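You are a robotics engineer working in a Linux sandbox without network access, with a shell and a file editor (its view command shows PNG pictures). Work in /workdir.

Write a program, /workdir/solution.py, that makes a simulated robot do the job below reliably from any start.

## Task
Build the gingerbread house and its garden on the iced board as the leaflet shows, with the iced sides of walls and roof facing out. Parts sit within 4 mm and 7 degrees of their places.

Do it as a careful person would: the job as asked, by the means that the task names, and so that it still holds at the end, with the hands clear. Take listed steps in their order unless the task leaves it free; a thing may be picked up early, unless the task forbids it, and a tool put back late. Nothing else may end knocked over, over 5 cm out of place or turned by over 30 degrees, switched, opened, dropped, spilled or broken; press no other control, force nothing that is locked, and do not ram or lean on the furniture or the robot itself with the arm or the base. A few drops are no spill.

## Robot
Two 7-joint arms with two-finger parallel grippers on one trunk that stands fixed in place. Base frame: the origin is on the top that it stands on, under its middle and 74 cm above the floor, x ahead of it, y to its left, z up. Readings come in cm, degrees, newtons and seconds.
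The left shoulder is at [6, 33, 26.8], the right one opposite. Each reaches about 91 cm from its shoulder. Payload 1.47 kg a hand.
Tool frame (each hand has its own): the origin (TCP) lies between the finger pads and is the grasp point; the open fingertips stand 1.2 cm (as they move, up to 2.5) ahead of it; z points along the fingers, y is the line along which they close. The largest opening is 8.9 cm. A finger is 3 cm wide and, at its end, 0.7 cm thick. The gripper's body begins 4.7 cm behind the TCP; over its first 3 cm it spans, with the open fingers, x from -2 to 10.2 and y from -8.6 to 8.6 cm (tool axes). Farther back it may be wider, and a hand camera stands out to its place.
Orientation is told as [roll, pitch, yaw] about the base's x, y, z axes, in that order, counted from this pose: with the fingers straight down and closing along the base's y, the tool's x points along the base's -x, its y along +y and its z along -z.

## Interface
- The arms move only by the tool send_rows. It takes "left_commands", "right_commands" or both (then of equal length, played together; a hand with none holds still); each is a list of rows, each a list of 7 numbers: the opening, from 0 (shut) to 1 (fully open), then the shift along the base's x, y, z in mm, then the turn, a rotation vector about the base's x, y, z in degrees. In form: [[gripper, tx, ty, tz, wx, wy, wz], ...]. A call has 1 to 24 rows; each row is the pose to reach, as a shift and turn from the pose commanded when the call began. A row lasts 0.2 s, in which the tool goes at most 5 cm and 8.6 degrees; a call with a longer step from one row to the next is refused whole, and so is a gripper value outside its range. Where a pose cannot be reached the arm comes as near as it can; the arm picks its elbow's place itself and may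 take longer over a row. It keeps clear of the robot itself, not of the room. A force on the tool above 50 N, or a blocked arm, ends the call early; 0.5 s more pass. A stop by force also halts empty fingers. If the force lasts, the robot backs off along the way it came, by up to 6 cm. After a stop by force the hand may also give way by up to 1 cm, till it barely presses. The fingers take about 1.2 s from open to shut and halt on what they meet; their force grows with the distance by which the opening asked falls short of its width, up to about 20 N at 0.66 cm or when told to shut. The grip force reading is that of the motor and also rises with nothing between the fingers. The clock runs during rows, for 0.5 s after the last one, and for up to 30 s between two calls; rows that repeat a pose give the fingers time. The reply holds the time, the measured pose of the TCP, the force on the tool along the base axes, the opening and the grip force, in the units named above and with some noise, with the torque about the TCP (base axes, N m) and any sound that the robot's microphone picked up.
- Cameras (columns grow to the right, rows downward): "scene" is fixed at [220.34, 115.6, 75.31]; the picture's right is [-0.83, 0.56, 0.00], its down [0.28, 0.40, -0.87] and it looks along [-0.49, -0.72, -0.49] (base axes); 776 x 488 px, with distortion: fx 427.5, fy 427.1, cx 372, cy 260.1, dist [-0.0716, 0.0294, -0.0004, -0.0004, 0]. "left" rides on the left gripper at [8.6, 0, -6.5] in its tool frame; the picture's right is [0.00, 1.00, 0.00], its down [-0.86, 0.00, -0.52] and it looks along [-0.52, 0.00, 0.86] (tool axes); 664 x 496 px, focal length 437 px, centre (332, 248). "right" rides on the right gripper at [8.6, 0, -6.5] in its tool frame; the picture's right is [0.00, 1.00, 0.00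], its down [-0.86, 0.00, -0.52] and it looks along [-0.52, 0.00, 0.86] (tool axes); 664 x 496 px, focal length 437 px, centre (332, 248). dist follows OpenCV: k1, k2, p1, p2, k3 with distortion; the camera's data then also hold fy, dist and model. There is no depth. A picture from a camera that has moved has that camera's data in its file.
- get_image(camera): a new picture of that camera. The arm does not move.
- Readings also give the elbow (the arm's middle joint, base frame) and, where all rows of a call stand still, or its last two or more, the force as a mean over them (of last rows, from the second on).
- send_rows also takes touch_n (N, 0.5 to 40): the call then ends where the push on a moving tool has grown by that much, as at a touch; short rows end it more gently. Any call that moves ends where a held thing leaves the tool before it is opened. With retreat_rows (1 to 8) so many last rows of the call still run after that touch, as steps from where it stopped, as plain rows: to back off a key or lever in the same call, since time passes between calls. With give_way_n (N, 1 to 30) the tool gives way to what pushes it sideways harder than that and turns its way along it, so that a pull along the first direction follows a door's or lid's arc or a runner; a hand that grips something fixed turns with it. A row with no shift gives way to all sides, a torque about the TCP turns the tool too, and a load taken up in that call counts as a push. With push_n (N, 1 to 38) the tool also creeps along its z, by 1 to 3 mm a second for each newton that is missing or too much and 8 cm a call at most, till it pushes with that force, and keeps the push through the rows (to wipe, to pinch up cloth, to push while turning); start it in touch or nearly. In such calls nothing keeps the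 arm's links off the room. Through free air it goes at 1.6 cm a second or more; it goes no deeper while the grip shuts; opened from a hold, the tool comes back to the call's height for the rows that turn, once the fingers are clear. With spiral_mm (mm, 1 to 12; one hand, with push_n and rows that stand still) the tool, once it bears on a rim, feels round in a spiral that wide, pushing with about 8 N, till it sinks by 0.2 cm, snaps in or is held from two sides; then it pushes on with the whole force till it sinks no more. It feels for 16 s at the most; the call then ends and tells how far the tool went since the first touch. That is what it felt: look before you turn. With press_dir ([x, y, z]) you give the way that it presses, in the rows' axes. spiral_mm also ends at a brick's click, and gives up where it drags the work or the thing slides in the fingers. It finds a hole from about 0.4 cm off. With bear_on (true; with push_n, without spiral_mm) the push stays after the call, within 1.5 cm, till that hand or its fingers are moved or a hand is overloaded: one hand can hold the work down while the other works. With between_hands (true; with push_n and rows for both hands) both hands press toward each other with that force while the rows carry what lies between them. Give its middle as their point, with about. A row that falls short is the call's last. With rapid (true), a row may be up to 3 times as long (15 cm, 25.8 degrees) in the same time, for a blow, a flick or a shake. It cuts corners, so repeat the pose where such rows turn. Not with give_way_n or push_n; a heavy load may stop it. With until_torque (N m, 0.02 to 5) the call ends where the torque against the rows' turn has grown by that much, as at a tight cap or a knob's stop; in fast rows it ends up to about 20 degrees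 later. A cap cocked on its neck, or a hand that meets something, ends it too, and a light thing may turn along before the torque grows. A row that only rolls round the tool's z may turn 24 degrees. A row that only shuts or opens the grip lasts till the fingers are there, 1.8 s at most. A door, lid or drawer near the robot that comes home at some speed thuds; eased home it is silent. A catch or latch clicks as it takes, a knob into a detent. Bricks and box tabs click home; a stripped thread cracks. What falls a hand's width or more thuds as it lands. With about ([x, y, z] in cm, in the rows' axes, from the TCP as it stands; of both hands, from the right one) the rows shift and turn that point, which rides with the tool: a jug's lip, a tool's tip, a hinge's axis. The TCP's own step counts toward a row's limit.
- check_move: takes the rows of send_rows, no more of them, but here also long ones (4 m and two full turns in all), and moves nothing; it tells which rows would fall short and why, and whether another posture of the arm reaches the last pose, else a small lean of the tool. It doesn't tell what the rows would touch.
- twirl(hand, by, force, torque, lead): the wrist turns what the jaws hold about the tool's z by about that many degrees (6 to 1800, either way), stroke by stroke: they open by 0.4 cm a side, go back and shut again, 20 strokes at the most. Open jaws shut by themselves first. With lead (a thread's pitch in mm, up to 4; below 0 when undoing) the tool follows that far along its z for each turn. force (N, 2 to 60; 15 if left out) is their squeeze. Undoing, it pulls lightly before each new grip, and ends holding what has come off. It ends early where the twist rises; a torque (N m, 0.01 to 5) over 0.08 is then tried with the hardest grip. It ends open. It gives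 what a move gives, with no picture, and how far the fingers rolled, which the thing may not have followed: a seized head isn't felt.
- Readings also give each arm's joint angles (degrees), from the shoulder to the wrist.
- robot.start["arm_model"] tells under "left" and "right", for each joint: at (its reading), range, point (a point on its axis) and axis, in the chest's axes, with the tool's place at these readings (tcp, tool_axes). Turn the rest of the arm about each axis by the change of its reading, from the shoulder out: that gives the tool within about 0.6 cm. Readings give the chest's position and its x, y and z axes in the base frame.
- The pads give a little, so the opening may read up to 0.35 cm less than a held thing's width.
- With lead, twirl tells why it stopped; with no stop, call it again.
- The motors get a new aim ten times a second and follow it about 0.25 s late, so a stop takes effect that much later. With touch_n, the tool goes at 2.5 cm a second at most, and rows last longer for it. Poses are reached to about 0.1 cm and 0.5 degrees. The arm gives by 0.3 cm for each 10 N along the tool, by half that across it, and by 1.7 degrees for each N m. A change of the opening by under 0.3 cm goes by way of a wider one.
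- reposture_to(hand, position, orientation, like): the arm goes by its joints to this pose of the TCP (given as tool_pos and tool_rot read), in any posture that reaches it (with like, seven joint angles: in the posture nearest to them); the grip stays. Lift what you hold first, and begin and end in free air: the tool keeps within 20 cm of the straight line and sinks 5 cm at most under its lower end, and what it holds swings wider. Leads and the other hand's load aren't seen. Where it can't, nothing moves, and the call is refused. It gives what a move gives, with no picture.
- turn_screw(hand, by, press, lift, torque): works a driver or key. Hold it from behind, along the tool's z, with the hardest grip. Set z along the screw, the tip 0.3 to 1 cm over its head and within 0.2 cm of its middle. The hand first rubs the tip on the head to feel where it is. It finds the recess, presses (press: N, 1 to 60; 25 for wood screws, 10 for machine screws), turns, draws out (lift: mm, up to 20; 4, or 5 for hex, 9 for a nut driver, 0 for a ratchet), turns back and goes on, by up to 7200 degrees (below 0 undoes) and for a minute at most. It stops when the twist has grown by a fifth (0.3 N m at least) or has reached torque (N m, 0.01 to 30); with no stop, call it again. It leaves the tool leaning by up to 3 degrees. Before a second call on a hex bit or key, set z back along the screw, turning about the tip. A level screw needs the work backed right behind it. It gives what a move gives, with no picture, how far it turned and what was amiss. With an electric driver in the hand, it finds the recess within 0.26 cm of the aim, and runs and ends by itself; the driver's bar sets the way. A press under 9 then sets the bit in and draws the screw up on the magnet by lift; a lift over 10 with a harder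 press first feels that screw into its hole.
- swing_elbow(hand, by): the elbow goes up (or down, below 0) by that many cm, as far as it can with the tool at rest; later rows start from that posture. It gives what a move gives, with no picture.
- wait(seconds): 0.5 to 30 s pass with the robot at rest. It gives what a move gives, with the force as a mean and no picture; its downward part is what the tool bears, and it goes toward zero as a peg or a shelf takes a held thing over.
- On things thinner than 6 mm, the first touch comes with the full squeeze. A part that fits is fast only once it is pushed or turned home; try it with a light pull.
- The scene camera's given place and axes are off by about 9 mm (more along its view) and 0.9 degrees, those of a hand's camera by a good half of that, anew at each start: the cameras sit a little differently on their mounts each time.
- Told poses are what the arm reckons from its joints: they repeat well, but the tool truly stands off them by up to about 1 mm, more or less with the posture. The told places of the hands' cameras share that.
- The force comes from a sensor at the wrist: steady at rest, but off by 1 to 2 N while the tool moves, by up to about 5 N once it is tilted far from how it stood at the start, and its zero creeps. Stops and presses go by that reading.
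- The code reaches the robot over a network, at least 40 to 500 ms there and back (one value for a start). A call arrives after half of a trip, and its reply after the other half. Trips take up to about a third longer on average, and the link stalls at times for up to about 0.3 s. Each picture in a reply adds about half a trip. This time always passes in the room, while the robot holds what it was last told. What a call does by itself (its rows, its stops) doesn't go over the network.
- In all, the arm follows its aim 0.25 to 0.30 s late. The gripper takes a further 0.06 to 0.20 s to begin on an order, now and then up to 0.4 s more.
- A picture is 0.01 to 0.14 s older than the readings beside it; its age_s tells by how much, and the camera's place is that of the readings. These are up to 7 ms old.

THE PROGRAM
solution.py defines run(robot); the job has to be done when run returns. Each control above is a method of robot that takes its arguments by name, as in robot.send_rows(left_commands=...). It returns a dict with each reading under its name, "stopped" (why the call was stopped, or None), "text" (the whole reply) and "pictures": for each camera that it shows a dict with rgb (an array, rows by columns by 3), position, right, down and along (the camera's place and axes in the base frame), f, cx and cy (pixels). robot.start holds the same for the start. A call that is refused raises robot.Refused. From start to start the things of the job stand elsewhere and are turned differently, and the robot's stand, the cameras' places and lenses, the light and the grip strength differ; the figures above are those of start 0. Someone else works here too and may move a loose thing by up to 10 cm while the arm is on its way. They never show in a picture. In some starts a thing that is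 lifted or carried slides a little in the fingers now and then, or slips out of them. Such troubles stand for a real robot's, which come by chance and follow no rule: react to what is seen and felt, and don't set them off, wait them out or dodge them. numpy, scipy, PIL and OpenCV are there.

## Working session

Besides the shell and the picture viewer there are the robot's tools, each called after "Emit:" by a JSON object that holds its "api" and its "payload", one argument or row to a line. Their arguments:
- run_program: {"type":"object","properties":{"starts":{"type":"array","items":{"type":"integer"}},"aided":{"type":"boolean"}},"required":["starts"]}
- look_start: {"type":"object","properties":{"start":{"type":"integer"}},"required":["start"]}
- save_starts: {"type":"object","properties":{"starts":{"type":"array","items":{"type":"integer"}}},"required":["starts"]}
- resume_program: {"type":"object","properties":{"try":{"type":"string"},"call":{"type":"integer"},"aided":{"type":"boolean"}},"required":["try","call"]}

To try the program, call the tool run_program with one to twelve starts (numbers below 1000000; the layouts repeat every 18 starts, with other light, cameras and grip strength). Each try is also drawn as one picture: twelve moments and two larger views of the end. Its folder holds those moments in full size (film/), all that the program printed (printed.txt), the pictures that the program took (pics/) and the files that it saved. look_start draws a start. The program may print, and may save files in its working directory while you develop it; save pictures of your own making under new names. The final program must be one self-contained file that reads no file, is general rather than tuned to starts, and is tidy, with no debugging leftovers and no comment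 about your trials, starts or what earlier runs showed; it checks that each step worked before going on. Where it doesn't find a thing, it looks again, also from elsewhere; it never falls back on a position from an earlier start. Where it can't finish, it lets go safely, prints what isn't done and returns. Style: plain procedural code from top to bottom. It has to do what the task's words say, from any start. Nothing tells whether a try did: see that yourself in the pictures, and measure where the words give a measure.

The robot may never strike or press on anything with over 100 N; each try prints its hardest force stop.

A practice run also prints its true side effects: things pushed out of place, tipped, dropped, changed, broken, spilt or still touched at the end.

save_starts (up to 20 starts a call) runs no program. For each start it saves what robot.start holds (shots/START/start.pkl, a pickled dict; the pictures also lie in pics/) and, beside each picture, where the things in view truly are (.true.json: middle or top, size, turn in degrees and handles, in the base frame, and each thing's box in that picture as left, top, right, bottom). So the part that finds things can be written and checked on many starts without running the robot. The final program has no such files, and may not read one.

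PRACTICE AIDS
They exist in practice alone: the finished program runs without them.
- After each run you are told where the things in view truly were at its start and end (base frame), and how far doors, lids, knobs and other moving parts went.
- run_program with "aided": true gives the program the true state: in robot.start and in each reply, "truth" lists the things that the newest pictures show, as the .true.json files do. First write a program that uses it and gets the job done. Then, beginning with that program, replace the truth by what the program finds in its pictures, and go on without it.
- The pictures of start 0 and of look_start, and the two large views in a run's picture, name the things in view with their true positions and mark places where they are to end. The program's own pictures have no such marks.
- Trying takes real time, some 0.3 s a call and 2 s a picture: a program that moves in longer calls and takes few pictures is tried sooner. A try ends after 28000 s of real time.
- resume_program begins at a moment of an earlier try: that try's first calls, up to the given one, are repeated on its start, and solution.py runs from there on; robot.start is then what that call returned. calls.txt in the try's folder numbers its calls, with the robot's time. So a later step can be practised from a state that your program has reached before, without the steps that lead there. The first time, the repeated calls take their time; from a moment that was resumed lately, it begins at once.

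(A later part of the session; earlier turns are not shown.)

```bash
cd /workdir && cat src/a_geometry.py src/b_arms.py
```

```text
"""Builds the gingerbread house and its garden on the iced board.

Lengths are in cm and angles in degrees; a pose is a 4 x 4 matrix. In its own frame a part
stands upright on the origin, with x along its width and its iced side toward -y. The board
and the racks have x along their length and their front toward -y.
"""
from functools import lru_cache
from itertools import product
from types import SimpleNamespace

import cv2
import numpy as np
from scipy.spatial import ConvexHull, cKDTree
from scipy.spatial.transform import Rotation


# ---------------------------------------------------------------- poses

X, Y, Z = np.eye(3)


def unit(v):
    v = np.asarray(v, float)
    return v / np.maximum(np.linalg.norm(v, axis=-1, keepdims=True), 1e-12)


def pose(place=(0, 0, 0), axes=np.eye(3)):
    result = np.zeros(np.shape(axes)[:-2] + (4, 4))
    result[..., :3, :3], result[..., :3, 3], result[..., 3, 3] = axes, place, 1
    return result


def shift(x=0.0, y=0.0, z=0.0):
    return pose((x, y, z))


def at_height(frame, height):
    return shift(z=height - frame[2, 3]) @ frame


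def spin(axis, degrees):
    """Rotation matrices about one or many unit axes by one or many angles."""
    cross = np.cross(np.eye(3), np.asarray(axis, float)[..., None, :])
    angle = np.radians(degrees)[..., None, None]
    return np.eye(3) + np.sin(angle) * cross + (1 - np.cos(angle)) * (cross @ cross)


def turn(axis, degrees):
    return pose(axes=spin(axis, degrees))


def inverse(frame):
    return pose(-frame[:3, :3].T @ frame[:3, 3], frame[:3, :3].T)


def carry(frames, points):
    """The points of a frame (or of each of many frames) in the outer frame."""
    return np.asarray(points) @ np.swapaxes(frames[..., :3, :3], -1, -2) + frames[..., None, :3, 3]


def point_of(frame, point):
    return frame[:3, :3] @ np.asarray(point, float) + frame[:3, 3]


def nudged(frame, change, pivot=(0, 0, 0)):
    """The pose shifted by change[:3] and turned by change[3:] about its own point pivot."""
    axes = Rotation.from_rotvec(np.radians(change[..., 3:])).as_matrix() @ frame[:3, :3]
    return pose(point_of(frame, pivot) + change[..., :3] - axes @ np.asarray(pivot, float), axes)


def difference(start, end, pivot=(0, 0, 0)):
    """The change with which nudged() leads from start to end."""
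    turning = Rotation.from_matrix(end[:3, :3] @ start[:3, :3].T).as_rotvec(degrees=True)
    return np.r_[point_of(end, pivot) - point_of(start, pivot), turning]


def apart(start, end, pivot=(0, 0, 0)):
    """The distance and the angle between two poses."""
    change = difference(start, end, pivot)
    return np.linalg.norm(change[:3]), np.linalg.norm(change[3:])


def close_to(start, end, distance, angle, pivot=(0, 0, 0)):
    return all(np.array(apart(start, end, pivot)) <= (distance, angle))


def angle_about(axis, start, end):
    """The angle about the axis that turns start toward end."""
    sine = (np.cross(start, end) * axis).sum(-1)
    cosine = (start * end).sum(-1) - (start * axis).sum(-1) * (end * axis).sum(-1)
    return np.degrees(np.arctan2(sine, cosine))


# ---------------------------------------------------------------- the kit

COMPASS = unit([way for way in product((-1, 0, 1), repeat=3) if any(way)])


def box(xs, ys, zs):
    return np.array(list(product(xs, ys, zs)), float)


def plate(thickness, *outlines):
    """Convex pieces of a flat part, from their outlines in x and z."""
    return [np.array([(x, y, z) for x, z in outline for y in (-thickness / 2, thickness / 2)])
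            for outline in outlines]


def mirrored(outline):
    return [(-x, z) for x, z in outline]


def whole(half):
    return half + mirrored(half)


def pair(outline):
    return outline, mirrored(outline)


def ring(radius, z=0.0, count=20):
    angles = np.arange(count) * 2 * np.pi / count
    return np.c_[radius * np.cos(angles), radius * np.sin(angles), np.full(count, z)]


def skin(corners, spacing):
    """Points that cover the surface of a convex piece."""
    points = [corners]
    for a, b, c in corners[ConvexHull(corners).simplices]:
        n = int(1.5 * max(np.linalg.norm([a - b, b - c, c - a], axis=1)) / spacing) + 1
        i, j = np.triu_indices(n + 1)
        points.append(a + np.outer(i / n, b - a) + np.outer(1 - j / n, c - a))
    points = np.vstack(points)
    return np.vstack([corners, points[np.unique(np.round(points / spacing), axis=0, return_index=True)[1]]])


def facets(pieces, count=500):
    """Points spread evenly over the outside of the pieces, each with its normal and its colour."""
    triangles, normals, colours = [], [], []
    for piece in pieces:
        hull = ConvexHull(piece.corners)
        triangles += list(piece.corners[hull.simplices])
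        normals += list(hull.equations[:, :3])
        colours += [piece.colour] * len(hull.simplices)
    a, b, c = np.swapaxes(triangles, 0, 1)
    areas = np.cumsum(np.linalg.norm(np.cross(b - a, c - a), axis=1))
    steps = np.arange(count) + 0.5
    k = np.searchsorted(areas, steps / count * areas[-1])
    u, v = np.sqrt(steps * 0.7549 % 1)[:, None], (steps * 0.5698 % 1)[:, None]
    points, normals = a[k] + u * (b[k] - a[k] + v * (c[k] - b[k])), np.array(normals)[k]
    outside = np.all([depth_in(piece, points + 0.03 * normals) < 0 for piece in pieces], axis=0)
    return SimpleNamespace(points=points[outside], normals=normals[outside], colours=np.array(colours)[k][outside])


def depth_in(piece, points):
    """How deep the points lie in a convex piece; below zero outside."""
    return -(points @ piece.bounds[:, :3].T + piece.bounds[:, 3]).max(1)


def shape(**coloured_pieces):
    """A rigid shape made of convex pieces, listed by their colours."""
    pieces = []
    for colour, corner_sets in coloured_pieces.items():
        for corners in corner_sets:
            planes = np.unique(np.round(ConvexHull(corners).equations, 4), axis=0)
            bounds = np.r_[planes, np.c_[COMPASS, -(corners @ COMPASS.T).max(0)]]
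            pieces.append(SimpleNamespace(colour=colour, corners=corners, planes=planes, bounds=bounds))
    corners = np.vstack([piece.corners for piece in pieces])
    low, high = corners.min(0), corners.max(0)
    spacing = max(0.35, (high - low).max() / 28)
    return SimpleNamespace(pieces=pieces, corners=corners, low=low, high=high, middle=(low + high) / 2,
                           skin=np.vstack([skin(piece.corners, spacing) for piece in pieces]), facets=facets(pieces))


def gable(*lower_outlines):
    return plate(0.7, *lower_outlines, whole([(6.2, 5.5), (5.94, 6.22), (0, 11.2)]),
                 *pair([(5.94, 6.22), (6.25, 5.3), (7.05, 6.3), (6.45, 6.83)]))


def cane_pieces():
    radius, bend, height = 0.48, 1.03, 6.6
    rings = [carry(shift(bend, 0, height) @ turn(Y, angle) @ shift(-bend), ring(radius, count=12))
             for angle in np.linspace(0, 192, 9)]
    shaft = np.vstack([ring(radius - 0.12), ring(radius, 0.15), ring(radius, height)])
    return [shaft] + [np.vstack(ends) for ends in zip(rings, rings[1:])]


DECKS = ("board", "house rack", "garden rack")
DECK = 1.8          # height of the board and of the racks
SLOT_FLOOR = 0.6    # height of the bottom of their slots
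PITCH = 40.0        # slope of the roof
LEAFLET_SHEET = shift(z=0.5) @ turn(X, -30)

SHAPES = {
    "trunk": shape(dark=[box((-13, 4.3), (-5, 5), (0, 10)), box((-4, 2), (-2.5, 2.5), (10, 100)),
                         box((-60, -15), (-150, 150), (0, 150))]),   # with the unseen room behind it
    "room": shape(dark=[box((-150, 150), (46, 100), (0, 150))]),     # the unseen room behind the leaflet
    "clutter": shape(dark=[box((-60, -17), (-15, 15), (0, 16))]),   # whatever stands beyond the house rack
    "board": shape(white=[box((-13, 13), (-10, 10), (0, DECK))]),
    "house rack": shape(wood=[box((-14, 14), (-11.5, 11.5), (0, DECK))]),
    "garden rack": shape(wood=[box((-13.5, 13.5), (-11.5, 11.5), (0, DECK))]),
    "leaflet": shape(white=[carry(LEAFLET_SHEET, box((-21.5, 21.5), (-0.5, 1), (-0.5, 30.5))),
                            np.r_[box((-18, 18), (2, 21), (0,)), box((-18, 18), (12,), (20,))]]),
    "back gable": shape(brown=gable(whole([(5, 0), (5, 4.75)]), whole([(5, 4.75), (6.25, 5.3), (6.2, 5.5)]))),
    "front gable": shape(brown=gable(*pair([(1.3, 0), (5, 0), (5, 4.75), (1.3, 4.75)]),
                                     *pair([(1.3, 4.75), (5, 4.75), (6.25, 5.3), (6.2, 5.5), (0.8, 5.5)]))),
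    "wall": shape(brown=plate(0.7, whole([(3.4, 0), (3.4, 6.4)]))),
    "roof": shape(brown=plate(0.7, whole([(5.5, 0), (5.5, 7.6)]))),
    "door": shape(red=plate(0.7, whole([(1.3, 0), (1.3, 4.4), (0.75, 5.2)]))),
    "chimney": shape(brown=plate(2.4, *pair([(0, 1.13), (1.35, 0), (1.8, 0), (1.8, 3.6), (0, 3.6)])),
                     white=plate(2.6, whole([(1.9, 3.6), (1.9, 4.0), (1.8, 4.1)]))),
    "tree foot": shape(green=plate(0.6, whole([(1.2, 0), (1.2, 1.3)]), whole([(2.33, 1.3), (1.45, 3.15)]),
                                   whole([(1.82, 3.15), (1.58, 3.65)]),
                                   *pair([(0.35, 3.65), (1.58, 3.65), (1.07, 4.7), (0.35, 4.7)]),
                                   *pair([(0.35, 4.7), (1.33, 4.7), (0.7, 6.0), (0.38, 6.0)]))),
    "tree tip": shape(green=plate(0.6, *pair([(0.35, 0), (2.35, 0), (1.45, 1.9), (0.35, 1.9)]),
                                  *pair([(0.35, 1.9), (1.82, 1.9), (1.58, 2.4), (0.35, 2.4)]),
                                  whole([(1.58, 2.4), (1.07, 3.42)]), whole([(1.35, 3.42), (0.03, 6.25)]))),
    "cane": shape(candy=cane_pieces()),
}
GUMDROP = np.vstack([ring(0.8), ring(0.9, 0.12), ring(0.9, 2.1), ring(0.75, 2.6), ring(0.42, 2.9)])
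SHAPES["purple gumdrop"], SHAPES["orange gumdrop"] = shape(purple=[GUMDROP]), shape(orange=[GUMDROP])

# The board's slots (x, y, length along x, length along y) and round holes (x, y, diameter).
SLOTS = [(0, 7.75, 10.1, 0.8), (0, -0.55, 10.1, 0.8), (-4.65, 3.6, 0.8, 6.9), (4.65, 3.6, 0.8, 6.9),
         (1.8, -2.7, 0.8, 2.7), (-9.5, -4.4, 2.5, 0.7), (9.5, -4.4, 2.5, 0.7)]
HOLES = [(-10.2, 5.6, 1.03), (10.2, 5.6, 1.03)] + [(x, -7.7, 1.9) for x in (-5.4, -1.8, 1.8, 5.4)]
CUTS = shape(brown=[box((x - w / 2, x + w / 2), (y - d / 2, y + d / 2), (DECK - 0.02, DECK))
                    for x, y, w, d in SLOTS + [(*hole, hole[2]) for hole in HOLES]])

# What each rack is cut to hold, and where.
PACKED = {
    "house rack": [("back gable", -7, 9, SLOT_FLOOR), ("front gable", -7, 1.5, SLOT_FLOOR),
                   ("wall", -7, -6.5, SLOT_FLOOR), ("wall", 7, -6.5, SLOT_FLOOR),
                   ("roof", 7, 1.5, SLOT_FLOOR), ("roof", 7, 9, SLOT_FLOOR)],
    "garden rack": [("door", 3.5, 2, SLOT_FLOOR),
                    ("tree foot", -9.5, 2.5, SLOT_FLOOR), ("tree foot", -3, 2.5, SLOT_FLOOR),
                    ("tree tip", -9.5, 8.5, SLOT_FLOOR), ("tree tip", -3, 8.5, SLOT_FLOOR),
                    ("purple gumdrop", -9, -6.5, DECK), ("orange gumdrop", -3, -6.5, DECK),
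                    ("purple gumdrop", 3, -6.5, DECK), ("orange gumdrop", 9, -6.5, DECK)],
}
CANE_HOLES = {"garden rack": [(9.5, 8.5, 1.03), (4, 8.5, 1.03)], "board": HOLES[:2]}
FREE_SPOTS = [("garden rack", (9.5, 1, DECK)), ("house rack", (0, -2.5, DECK)), ("garden rack", (-4, 0, DECK))]


def add_thing(job, kind, local, base=None):
    thing = SimpleNamespace(kind=kind, shape=SHAPES[kind], base=base, local=local, place=None, lost=False,
                            failed_holds=[])
    job.things.append(thing)
    return thing


def where(thing):
    """The pose of a thing or a tool in the base frame."""
    return thing.local if thing.base is None else where(thing.base) @ thing.local


def middle_of(thing):
    return point_of(where(thing), thing.shape.middle)


def note_pose(thing, frame, base):
    """Records where a thing is, and what it moves along with."""
    thing.base, thing.local = base, frame if base is None else inverse(where(base)) @ frame


def in_hand(part):
    return hasattr(part.base, "hand")


def things_on(job, base):
    return [thing for thing in job.things if thing.base is base]


def things_but(job, *left_out):
    return [thing for thing in job.things if all(thing is not other for other in left_out)]


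# ---------------------------------------------------------------- the arms

DOWN = turn(Y, 180)     # the tool's axes at roll, pitch and yaw zero
FULL_GAP = 8.88


def load_arm(start, hand):
    """An arm's joints and tool as they lie with all joint readings at zero, and its camera."""
    model = start["arm_model"][hand]
    chest = pose(start["chest position"], np.transpose(start["chest axes"]))
    frame, axes, points = chest, [], []
    for axis, point, angle in zip(unit(model["axis"]), np.array(model["point"]), model["at"]):
        axes.append(frame[:3, :3] @ axis)
        points.append(point_of(frame, point))
        frame = frame @ pose(point) @ turn(axis, -angle) @ pose(-point)
    tool = pose(model["tcp"], Rotation.from_matrix(np.transpose(model["tool_axes"])).as_matrix())
    return SimpleNamespace(hand=hand, axes=unit(axes), points=np.array(points), zero_tool=frame @ tool,
                           limits=np.array(model["range"]), base=None, bound_for=[], swing=0, asked_gap=FULL_GAP,
                           mount=inverse(chest @ tool) @ told_camera(start["pictures"][hand]), mount_error=np.eye(4))


def told_camera(picture):
    axes = np.transpose([picture["right"], picture["down"], picture["along"]])
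    return pose(picture["position"], Rotation.from_matrix(axes).as_matrix())


def link_frames(arm, postures):
    """For many postures: how each of the seven links has moved from zero, and the tool's pose."""
    frames = [np.tile(np.eye(4), (len(postures), 1, 1))]
    for axis, point, angles in zip(arm.axes, arm.points, np.transpose(postures)):
        joint = frames[0].copy()
        joint[:, :3, :3] = spin(axis, angles)
        joint[:, :3, 3] = point - joint[:, :3, :3] @ point
        frames.append(frames[-1] @ joint)
    return frames[1:] + [frames[-1] @ arm.zero_tool]


def tool_at(arm, posture):
    return link_frames(arm, [posture])[-1][0]


def postures_for(arm, tool):
    """The postures that reach a pose, found in closed form for a sweep of the last joint."""
    axes, (shoulder, elbow, wrist, flange) = arm.axes, arm.points[[0, 3, 5, 6]]
    moved = tool @ inverse(arm.zero_tool)
    q7 = np.arange(-166.0, 167.0, 2.0)
    hand = moved[:3, :3] @ spin(axes[6], -q7)
    reach = point_of(moved, flange) + hand @ (wrist - flange) - shoulder
    upper, fore = elbow - shoulder, wrist - elbow
    cosine = ((reach ** 2).sum(1) - upper @ upper - fore @ fore) / (2 * np.linalg.norm(upper) * np.linalg.norm(fore))
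    within = np.abs(cosine) < 0.95
    if not within.any():
        return np.zeros((0, 7))
    q7, hand, reach = q7[within], hand[within], unit(reach[within])
    q4 = angle_about(axes[3], fore, upper) + np.degrees(np.arccos(cosine[within]))
    bent = spin(axes[3], q4)
    span = unit(upper + bent @ fore)
    swing = unit(np.cross(span, reach))
    aimed = spin(swing, angle_about(swing, span, reach))
< truncated lines 338-343 >
..._axis) + side * np.degrees(np.arccos(np.clip(ratio, -1, 1)))
        ball = spin(reach, swivel) @ aimed
        q1 = angle_about(axes[0], lean * np.cross(axes[1], axes[2]), ball @ axes[2])
        rest = spin(axes[0], -q1) @ ball
        q2 = angle_about(axes[1], axes[2], rest @ axes[2])
        q3 = angle_about(axes[2], axes[1], spin(axes[1], -q2) @ rest @ axes[1])
        rest = np.swapaxes(ball @ bent, 1, 2) @ hand
        q5 = angle_about(axes[4], axes[5], rest @ axes[5])
        q6 = angle_about(axes[5], axes[6], spin(axes[4], -q5) @ rest @ axes[6])
        found.append(np.c_[q1, q2, q3, q4, q5, q6, q7][np.abs(ratio) < 1])
    found = np.vstack(found)
    return found[((found > arm.limits[:, 0] + 6) & (found < arm.limits[:, 1] - 6)).all(1)]


def awkwardness(arm, postures):
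    """Low for postures with the elbow up and the joints away from their ends."""
    postures = np.atleast_2d(postures)
    elbow_height = carry(link_frames(arm, postures)[2], arm.points[3:4])[:, 0, 2]
    middle, width = np.array([(0, 0, 0, 110, 0, 75, 0), (110, 70, 50, 70, 90, 70, 170)])
    return ((((postures - middle) / width) ** 2).sum(1) + (np.maximum(48 - elbow_height, 0) / 8) ** 2
            + 3 * (postures[:, 0] < arm.swing))


# ---------------------------------------------------------------- room to move

ARMS_APART = 4.0    # the robot keeps about this much room between its arms
HAND_BODY = [np.r_[box((-2.2, 2.2), (-5.2, 5.2), (-4.7,)), box((-3.6, 3.6), (-4.5, 4.5), (-15,))],
             box((-5.6, -3.2), (-2.2, 2.2), (-11.5, -7.6)), box((7.2, 10.9), (-1.4, 1.4), (-9.6, -6.1)),
             np.r_[box((3,), (-0.6, 0.6), (-12.7, -11.2)), box((8,), (-0.6, 0.6), (-9.5, -8))]]


def fingertip(gap):
    """How far the fingertips stand ahead of the TCP; the fingers swing on links."""
    return np.sqrt(5.47 ** 2 - (gap / 2 - 0.94) ** 2) - 2.97


def finger_pieces(gap):
    tip, half = fingertip(gap), gap / 2
    one = [box((-1.5, 1.5), (half, half + 0.7), (tip - 3.75, tip)),
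           box((-0.9, 0.9), (half + 0.7, half + 1.35), (tip - 5, tip - 0.8)),
           np.r_[box((-1.4, 1.4), (half + 0.2, half + 1.5), (tip - 3.9,)), box((-1.4, 1.4), (1.3, 2.7), (-4.7,))],
           np.r_[box((-0.7, 0.7), (half + 1.4,), (tip - 3.9, tip - 5)),
                 box((-0.7, 0.7), (5.45 + 0.37 * gap,), (-3.4 - 0.3 * gap, -5 - 0.3 * gap))]]
    return one + [piece * (1, -1, 1) for piece in one]


@lru_cache(maxsize=None)
def hand_balls(gap):
    """The gripper with its camera as balls in the tool frame: x, y, z, radius."""
    fingers = np.vstack([skin(piece, 0.55) for piece in finger_pieces(gap)])
    body = np.vstack([skin(piece, 1.0) for piece in HAND_BODY])
    return np.r_[np.c_[fingers, np.zeros(len(fingers))], np.c_[body, np.full(len(body), 0.3)]]


def carry_balls(frames, balls):
    centres = carry(np.asarray(frames), balls[:, :3]).reshape(-1, 3)
    return np.c_[centres, np.resize(balls[:, 3], len(centres))]


def chain(start, end, radius):
    return np.c_[np.linspace(start, end, 6), np.full(6, radius)]


def link_balls(arm, postures):
    """Balls round the column, the upper arm, the forearm and the wrist, with the motors at their sides."""
    frames = link_frames(arm, postures)
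    shoulder, elbow, wrist, flange = arm.points[[0, 3, 5, 6]]
    outward = np.sign(shoulder[1]) * Y
    return [chain(shoulder * (1, 1, 0), shoulder, 6.5),
            np.r_[carry_balls(frames[1], chain(shoulder, shoulder - 4 * outward + 10 * Z, 5)),
                  carry_balls(frames[2], chain(shoulder + 10 * Z, elbow, 5)),
                  carry_balls(frames[2], chain(elbow, elbow + 7 * outward, 5))],
            carry_balls(frames[3], chain(wrist - 25 * Z, wrist, 5)),
            carry_balls(frames[5], np.r_[chain(wrist - 4 * Y, wrist + 4 * Y, 5.5), chain(flange - 11 * Z, flange, 5)])]


def free_swing(job, arm):
    """How far outward the first joint can turn before the motor inside the shoulder comes near anything."""
    shoulder = arm.points[0]
    for angle in range(20, -180, -5):
        motor = shoulder + spin(arm.axes[0], angle) @ (-7.5 * np.sign(shoulder[1]) * Y)
        if clearance(np.r_[motor, 5][None], job.things) < 0.5:
            break
    return angle + 10


def clearance(balls, things, table=True, enough=3.0):
    """The least distance of the balls from the things and the table, up to what is enough."""
    least = min(enough, (balls[:, 2] - balls[:, 3]).min()) if table else enough
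    for thing in things:
        frame = where(thing)
        near = balls[balls[:, 2] - balls[:, 3] < carry(frame, thing.shape.corners)[:, 2].max() + least]
        local = carry(inverse(frame), near[:, :3])
        inside = np.maximum(thing.shape.low - local, local - thing.shape.high).max(1) - near[:, 3] < least
        if inside.any():
            for piece in thing.shape.pieces:
                least = min(least, (-depth_in(piece, local[inside]) - near[inside, 3]).min())
    return least


def ball_gap(some, others):
    return min((cKDTree(others[others[:, 3] == radius, :3]).query(some[:, :3])[0] - some[:, 3]).min() - radius
               for radius in np.unique(others[:, 3]))


def part_balls(part, frame):
    return np.c_[carry(frame, part.shape.skin), np.zeros(len(part.shape.skin))]


def other_arm(job, arm):
    return job.arms[arm is job.arms[0]]


def arm_clearance(job, arm, postures, other_postures):
    """The room that the links have toward the things, the hand toward its column, and all toward the other arm."""
    other, coarse = other_arm(job, arm), hand_balls(FULL_GAP)[::25] + (0, 0, 0, 1)
    column, upper, fore, wrist = link_balls(arm, postures)
    hand = carry_balls(link_frames(arm, postures)[-1], coarse)
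    others = link_balls(other, other_postures or [other.posture])
    others = others + [carry_balls(link_frames(other, other_postures)[-1], coarse)] if other_postures else others[:1]
    return min(clearance(np.r_[upper, fore, wrist], things_but(job, *things_on(job, arm))),
               ball_gap(np.r_[hand, wrist], column),
               ball_gap(np.r_[hand, wrist, fore, upper], np.vstack(others)) - ARMS_APART)


def claimed(arm):
    """The postures that an arm is in or bound for."""
    return [arm.posture] + arm.bound_for


def moving_clearance(job, arm, postures):
    """The room that the hand with its load has in these postures, and the room that the links have."""
    held = things_on(job, arm)
    balls = np.vstack([hand_balls(round(arm.gap, 1))[::3]] + [part_balls(part, part.local)[::3] for part in held])
    return np.array([clearance(carry_balls(link_frames(arm, postures)[-1], balls), things_but(job, *held)),
                     arm_clearance(job, arm, postures, [other_arm(job, arm).posture])])


def best_posture(job, arm, tool, near=None, with_other=True):
    """A comfortable posture for a pose that keeps the links clear, or None."""
    postures = postures_for(arm, tool)
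    if not len(postures):
        return None
    cost = awkwardness(arm, postures)
    usable = cost < 9
    if near is not None:
        cost = cost + (((postures - near) / 150) ** 2).sum(1)
    for posture in postures[usable][np.argsort(cost[usable])][:40:5]:
        if arm_clearance(job, arm, [posture], claimed(other_arm(job, arm)) if with_other else []) > 1.0:
            return posture
    return None


def joint_path(start, end):
    return np.linspace(start, end, int(np.abs((end - start) * (1, 1, 1, 1, 0.6, 0.6, 0.3)).max() / 1.5) + 2)


def raised(arm, posture, height):
    """A like posture with the tool at least that high, drawn in as far as it has to be."""
    tool = tool_at(arm, posture)
    tool[2, 3] = max(tool[2, 3], height)
    inward = unit((arm.points[0] - tool[:3, 3]) * (1, 1, 0))
    for drawn_in in (0, 4, 8, 14, -6):
        postures = postures_for(arm, pose(inward * drawn_in) @ tool)
        if len(postures):
            nearest = postures[np.argmin(((postures - posture) ** 2).sum(1))]
            if np.abs(nearest - posture).max() < 70:
                return nearest
    return posture


def join_up(arm, trees, leg_is_clear):
    """Grows two trees of routes by random steps until they meet. Gives the route from root to root, or None."""
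    def nearest(tree, posture):
        return min(tree, key=lambda route: np.abs(route[-1] - posture)[:6].sum())

    random, start, goal = np.random.default_rng(0), trees[0][0][0], trees[1][0][0]
    for k in range(300):
        toward = start + (goal - start) * random.uniform(size=7) + random.normal(size=7) * min(5 + k / 4, 25)
        route = nearest(trees[k % 2], toward)
        step = np.clip(np.clip(toward, route[-1] - 30, route[-1] + 30), arm.limits[:, 0] + 8, arm.limits[:, 1] - 8)
        if leg_is_clear(route[-1], step):
            trees[k % 2].append(route + [step])
            there, back = (nearest(tree, step) for tree in trees)
            if leg_is_clear(there[-1], back[-1]):
                return there[1:] + back[::-1]
    return None


def plan_route(job, arm, goal):
    """Postures that lead to the goal with the joints turning evenly between them, or None."""
    start, known = arm.posture, {}
    at_start, at_goal = (np.minimum(moving_clearance(job, arm, [end]) - 0.3, 1.5) for end in (start, goal))
    on_the_way = 1.5, max(min(at_start[1], at_goal[1]), 0.3)

    def leg_is_clear(a, b):
        key = a.tobytes() + b.tobytes()
        if key not in known:
            at_ends = [room for room, end in ((at_start, start), (at_goal, goal)) if a is end or b is end]
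            known[key] = all(moving_clearance(job, arm, joint_path(a, b)) > np.min([on_the_way, *at_ends], axis=0))
        return known[key]

    if at_goal[1] < -0.3:
        return None
    if leg_is_clear(start, goal):
        return [goal]
    trees = [[start]], [[goal]]
    for height in (17, 22, 29, 36, 44):
        first, middle, last = (raised(arm, q, height) for q in (start, (start + goal) / 2, goal))
        for via in ([middle], [first], [last], [first, last], [first, middle, last]):
            if all(leg_is_clear(a, b) for a, b in zip([start] + via, via + [goal])):
                return via + [goal]
        trees[0].extend([[start, first]] * leg_is_clear(start, first))
        trees[1].extend([[goal, last]] * leg_is_clear(last, goal))
    return join_up(arm, trees, leg_is_clear)


# ---------------------------------------------------------------- moving

PARKING = [(24, 19, 12), (31, 25, 10), (37, 25, 10), (41, 12, 12), (28, 4, 16)]     # ahead, out and up from a shoulder


def note_readings(job, reply):
    for arm in job.arms:
        angles = Rotation.from_euler("xyz", reply[arm.hand + "_tool_rot"], degrees=True)
        arm.local = pose(reply[arm.hand + "_tool_pos"], angles.as_matrix()) @ DOWN
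        arm.posture = np.array(reply[arm.hand + "_joint angles"], float)
        arm.gap = reply[arm.hand + "_finger_gap"]
        arm.squeeze = reply[arm.hand + "_grasp_force"]
        arm.force = np.array(reply[arm.hand + "_wrist_force"], float)
    return not reply["stopped"]


def glide(job, arm, *goals, gap=None, step=2.5, turn_step=6.0, rest=0, **options):
    """Moves the tool in straight lines through the goals. False if it was stopped on the way."""
    arm.asked_gap = arm.asked_gap if gap is None else gap
    tools = [where(arm)]
    for goal in goals:
        start = tools[-1]
        count = int(max(np.array(apart(start, goal)) / (step, turn_step))) + 1
        tools += [nudged(start, difference(start, goal) * k / count) for k in range(1, count + 1)]
    tools = tools[1:] + tools[-1:] * rest
    for first in range(0, len(tools), 24):
        if not close_to(where(arm), tools[first], 4.9, 8.5):
            return False
        opening = float(np.clip(arm.asked_gap / FULL_GAP, 0, 1))
        rows = [[opening] + (difference(where(arm), tool) * (10, 10, 10, 1, 1, 1)).tolist()
                for tool in tools[first:first + 24]]
        if not note_readings(job, job.robot.send_rows(**{arm.hand + "_commands": rows}, **options)):
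            return False
    return True


def pause(job):
    note_readings(job, job.robot.wait(seconds=0.5))


def set_gap(job, arm, gap):
    glide(job, arm, gap=gap, rest=1)


def line_up(job, arm, tool, point, ways):
    """Makes a point of the tool frame meet its goal exactly along these ways; the arm moves in steps, so it retries."""
    for tolerance in np.linspace(0.015, 0.04, 8) * len(ways):
        glide(job, arm, tool, step=0.3, touch_n=3)
        if np.linalg.norm(ways @ difference(where(arm), tool, point)[:3]) < tolerance:
            return


def bulges(arm, posture):
    """Whether the even way into a posture strays so far from a straight one that the robot might take another."""
    path = link_frames(arm, np.linspace(arm.posture, posture, 13))[-1][:, :3, 3]
    line = np.linspace(path[0], path[-1], 13)
    return np.linalg.norm(path - line, axis=1).max() > 9 or line[:, 2].min() - path[:, 2].min() > 2.5


def reposture(job, arm, posture, halvings=2):
    """Turns the joints evenly into a posture, in shorter legs where the robot won't go in one."""
    tool, halves = tool_at(arm, posture), ((arm.posture + posture) / 2, posture)
    if bulges(arm, posture) and halvings > -2:
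        return all(reposture(job, arm, end, halvings - 1) for end in halves)
    angles = Rotation.from_matrix((tool @ DOWN)[:3, :3]).as_euler("xyz", degrees=True)
    try:
        note_readings(job, job.robot.reposture_to(hand=arm.hand, position=tool[:3, 3].tolist(),
                                                  orientation=angles.tolist(), like=posture.tolist()))
    except job.robot.Refused:
        if halvings > 0:
            return all(reposture(job, arm, end, halvings - 1) for end in halves)
        glide(job, arm, *link_frames(arm, np.linspace(arm.posture, posture, 4)[1:])[-1], touch_n=8)
    return close_to(where(arm), tool, 1.0, 4.0)


def travel(job, arm, goal):
    """Takes the arm through free air into a posture. False if it can't get there."""
    route = plan_route(job, arm, goal)
    return route is not None and all(reposture(job, arm, posture) for posture in route)


def park(job, arm):
    """Puts an arm high up in front of its own shoulder, out of the other's way."""
    side = np.sign(arm.points[0, 1])
    clear = arm_clearance(job, arm, [arm.posture], claimed(other_arm(job, arm))) > 0.7
    for offset, yaw in product(PARKING, (-90, 0, 90, 180)):
        spot = arm.points[0] + np.multiply(offset, (1, side, 1))
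        if clear and np.linalg.norm(where(arm)[:3, 3] - spot) < 3:
            return
        posture = best_posture(job, arm, pose(spot) @ turn(Z, side * yaw) @ DOWN, arm.posture)
        if posture is not None and posture[0] > arm.swing and travel(job, arm, posture):
            return


def make_way_for(job, arm, postures=()):
    """Parks the other arm, clear of this one and of the postures that it is bound for."""
    arm.bound_for = list(postures)
    park(job, other_arm(job, arm))
    arm.bound_for = []
```

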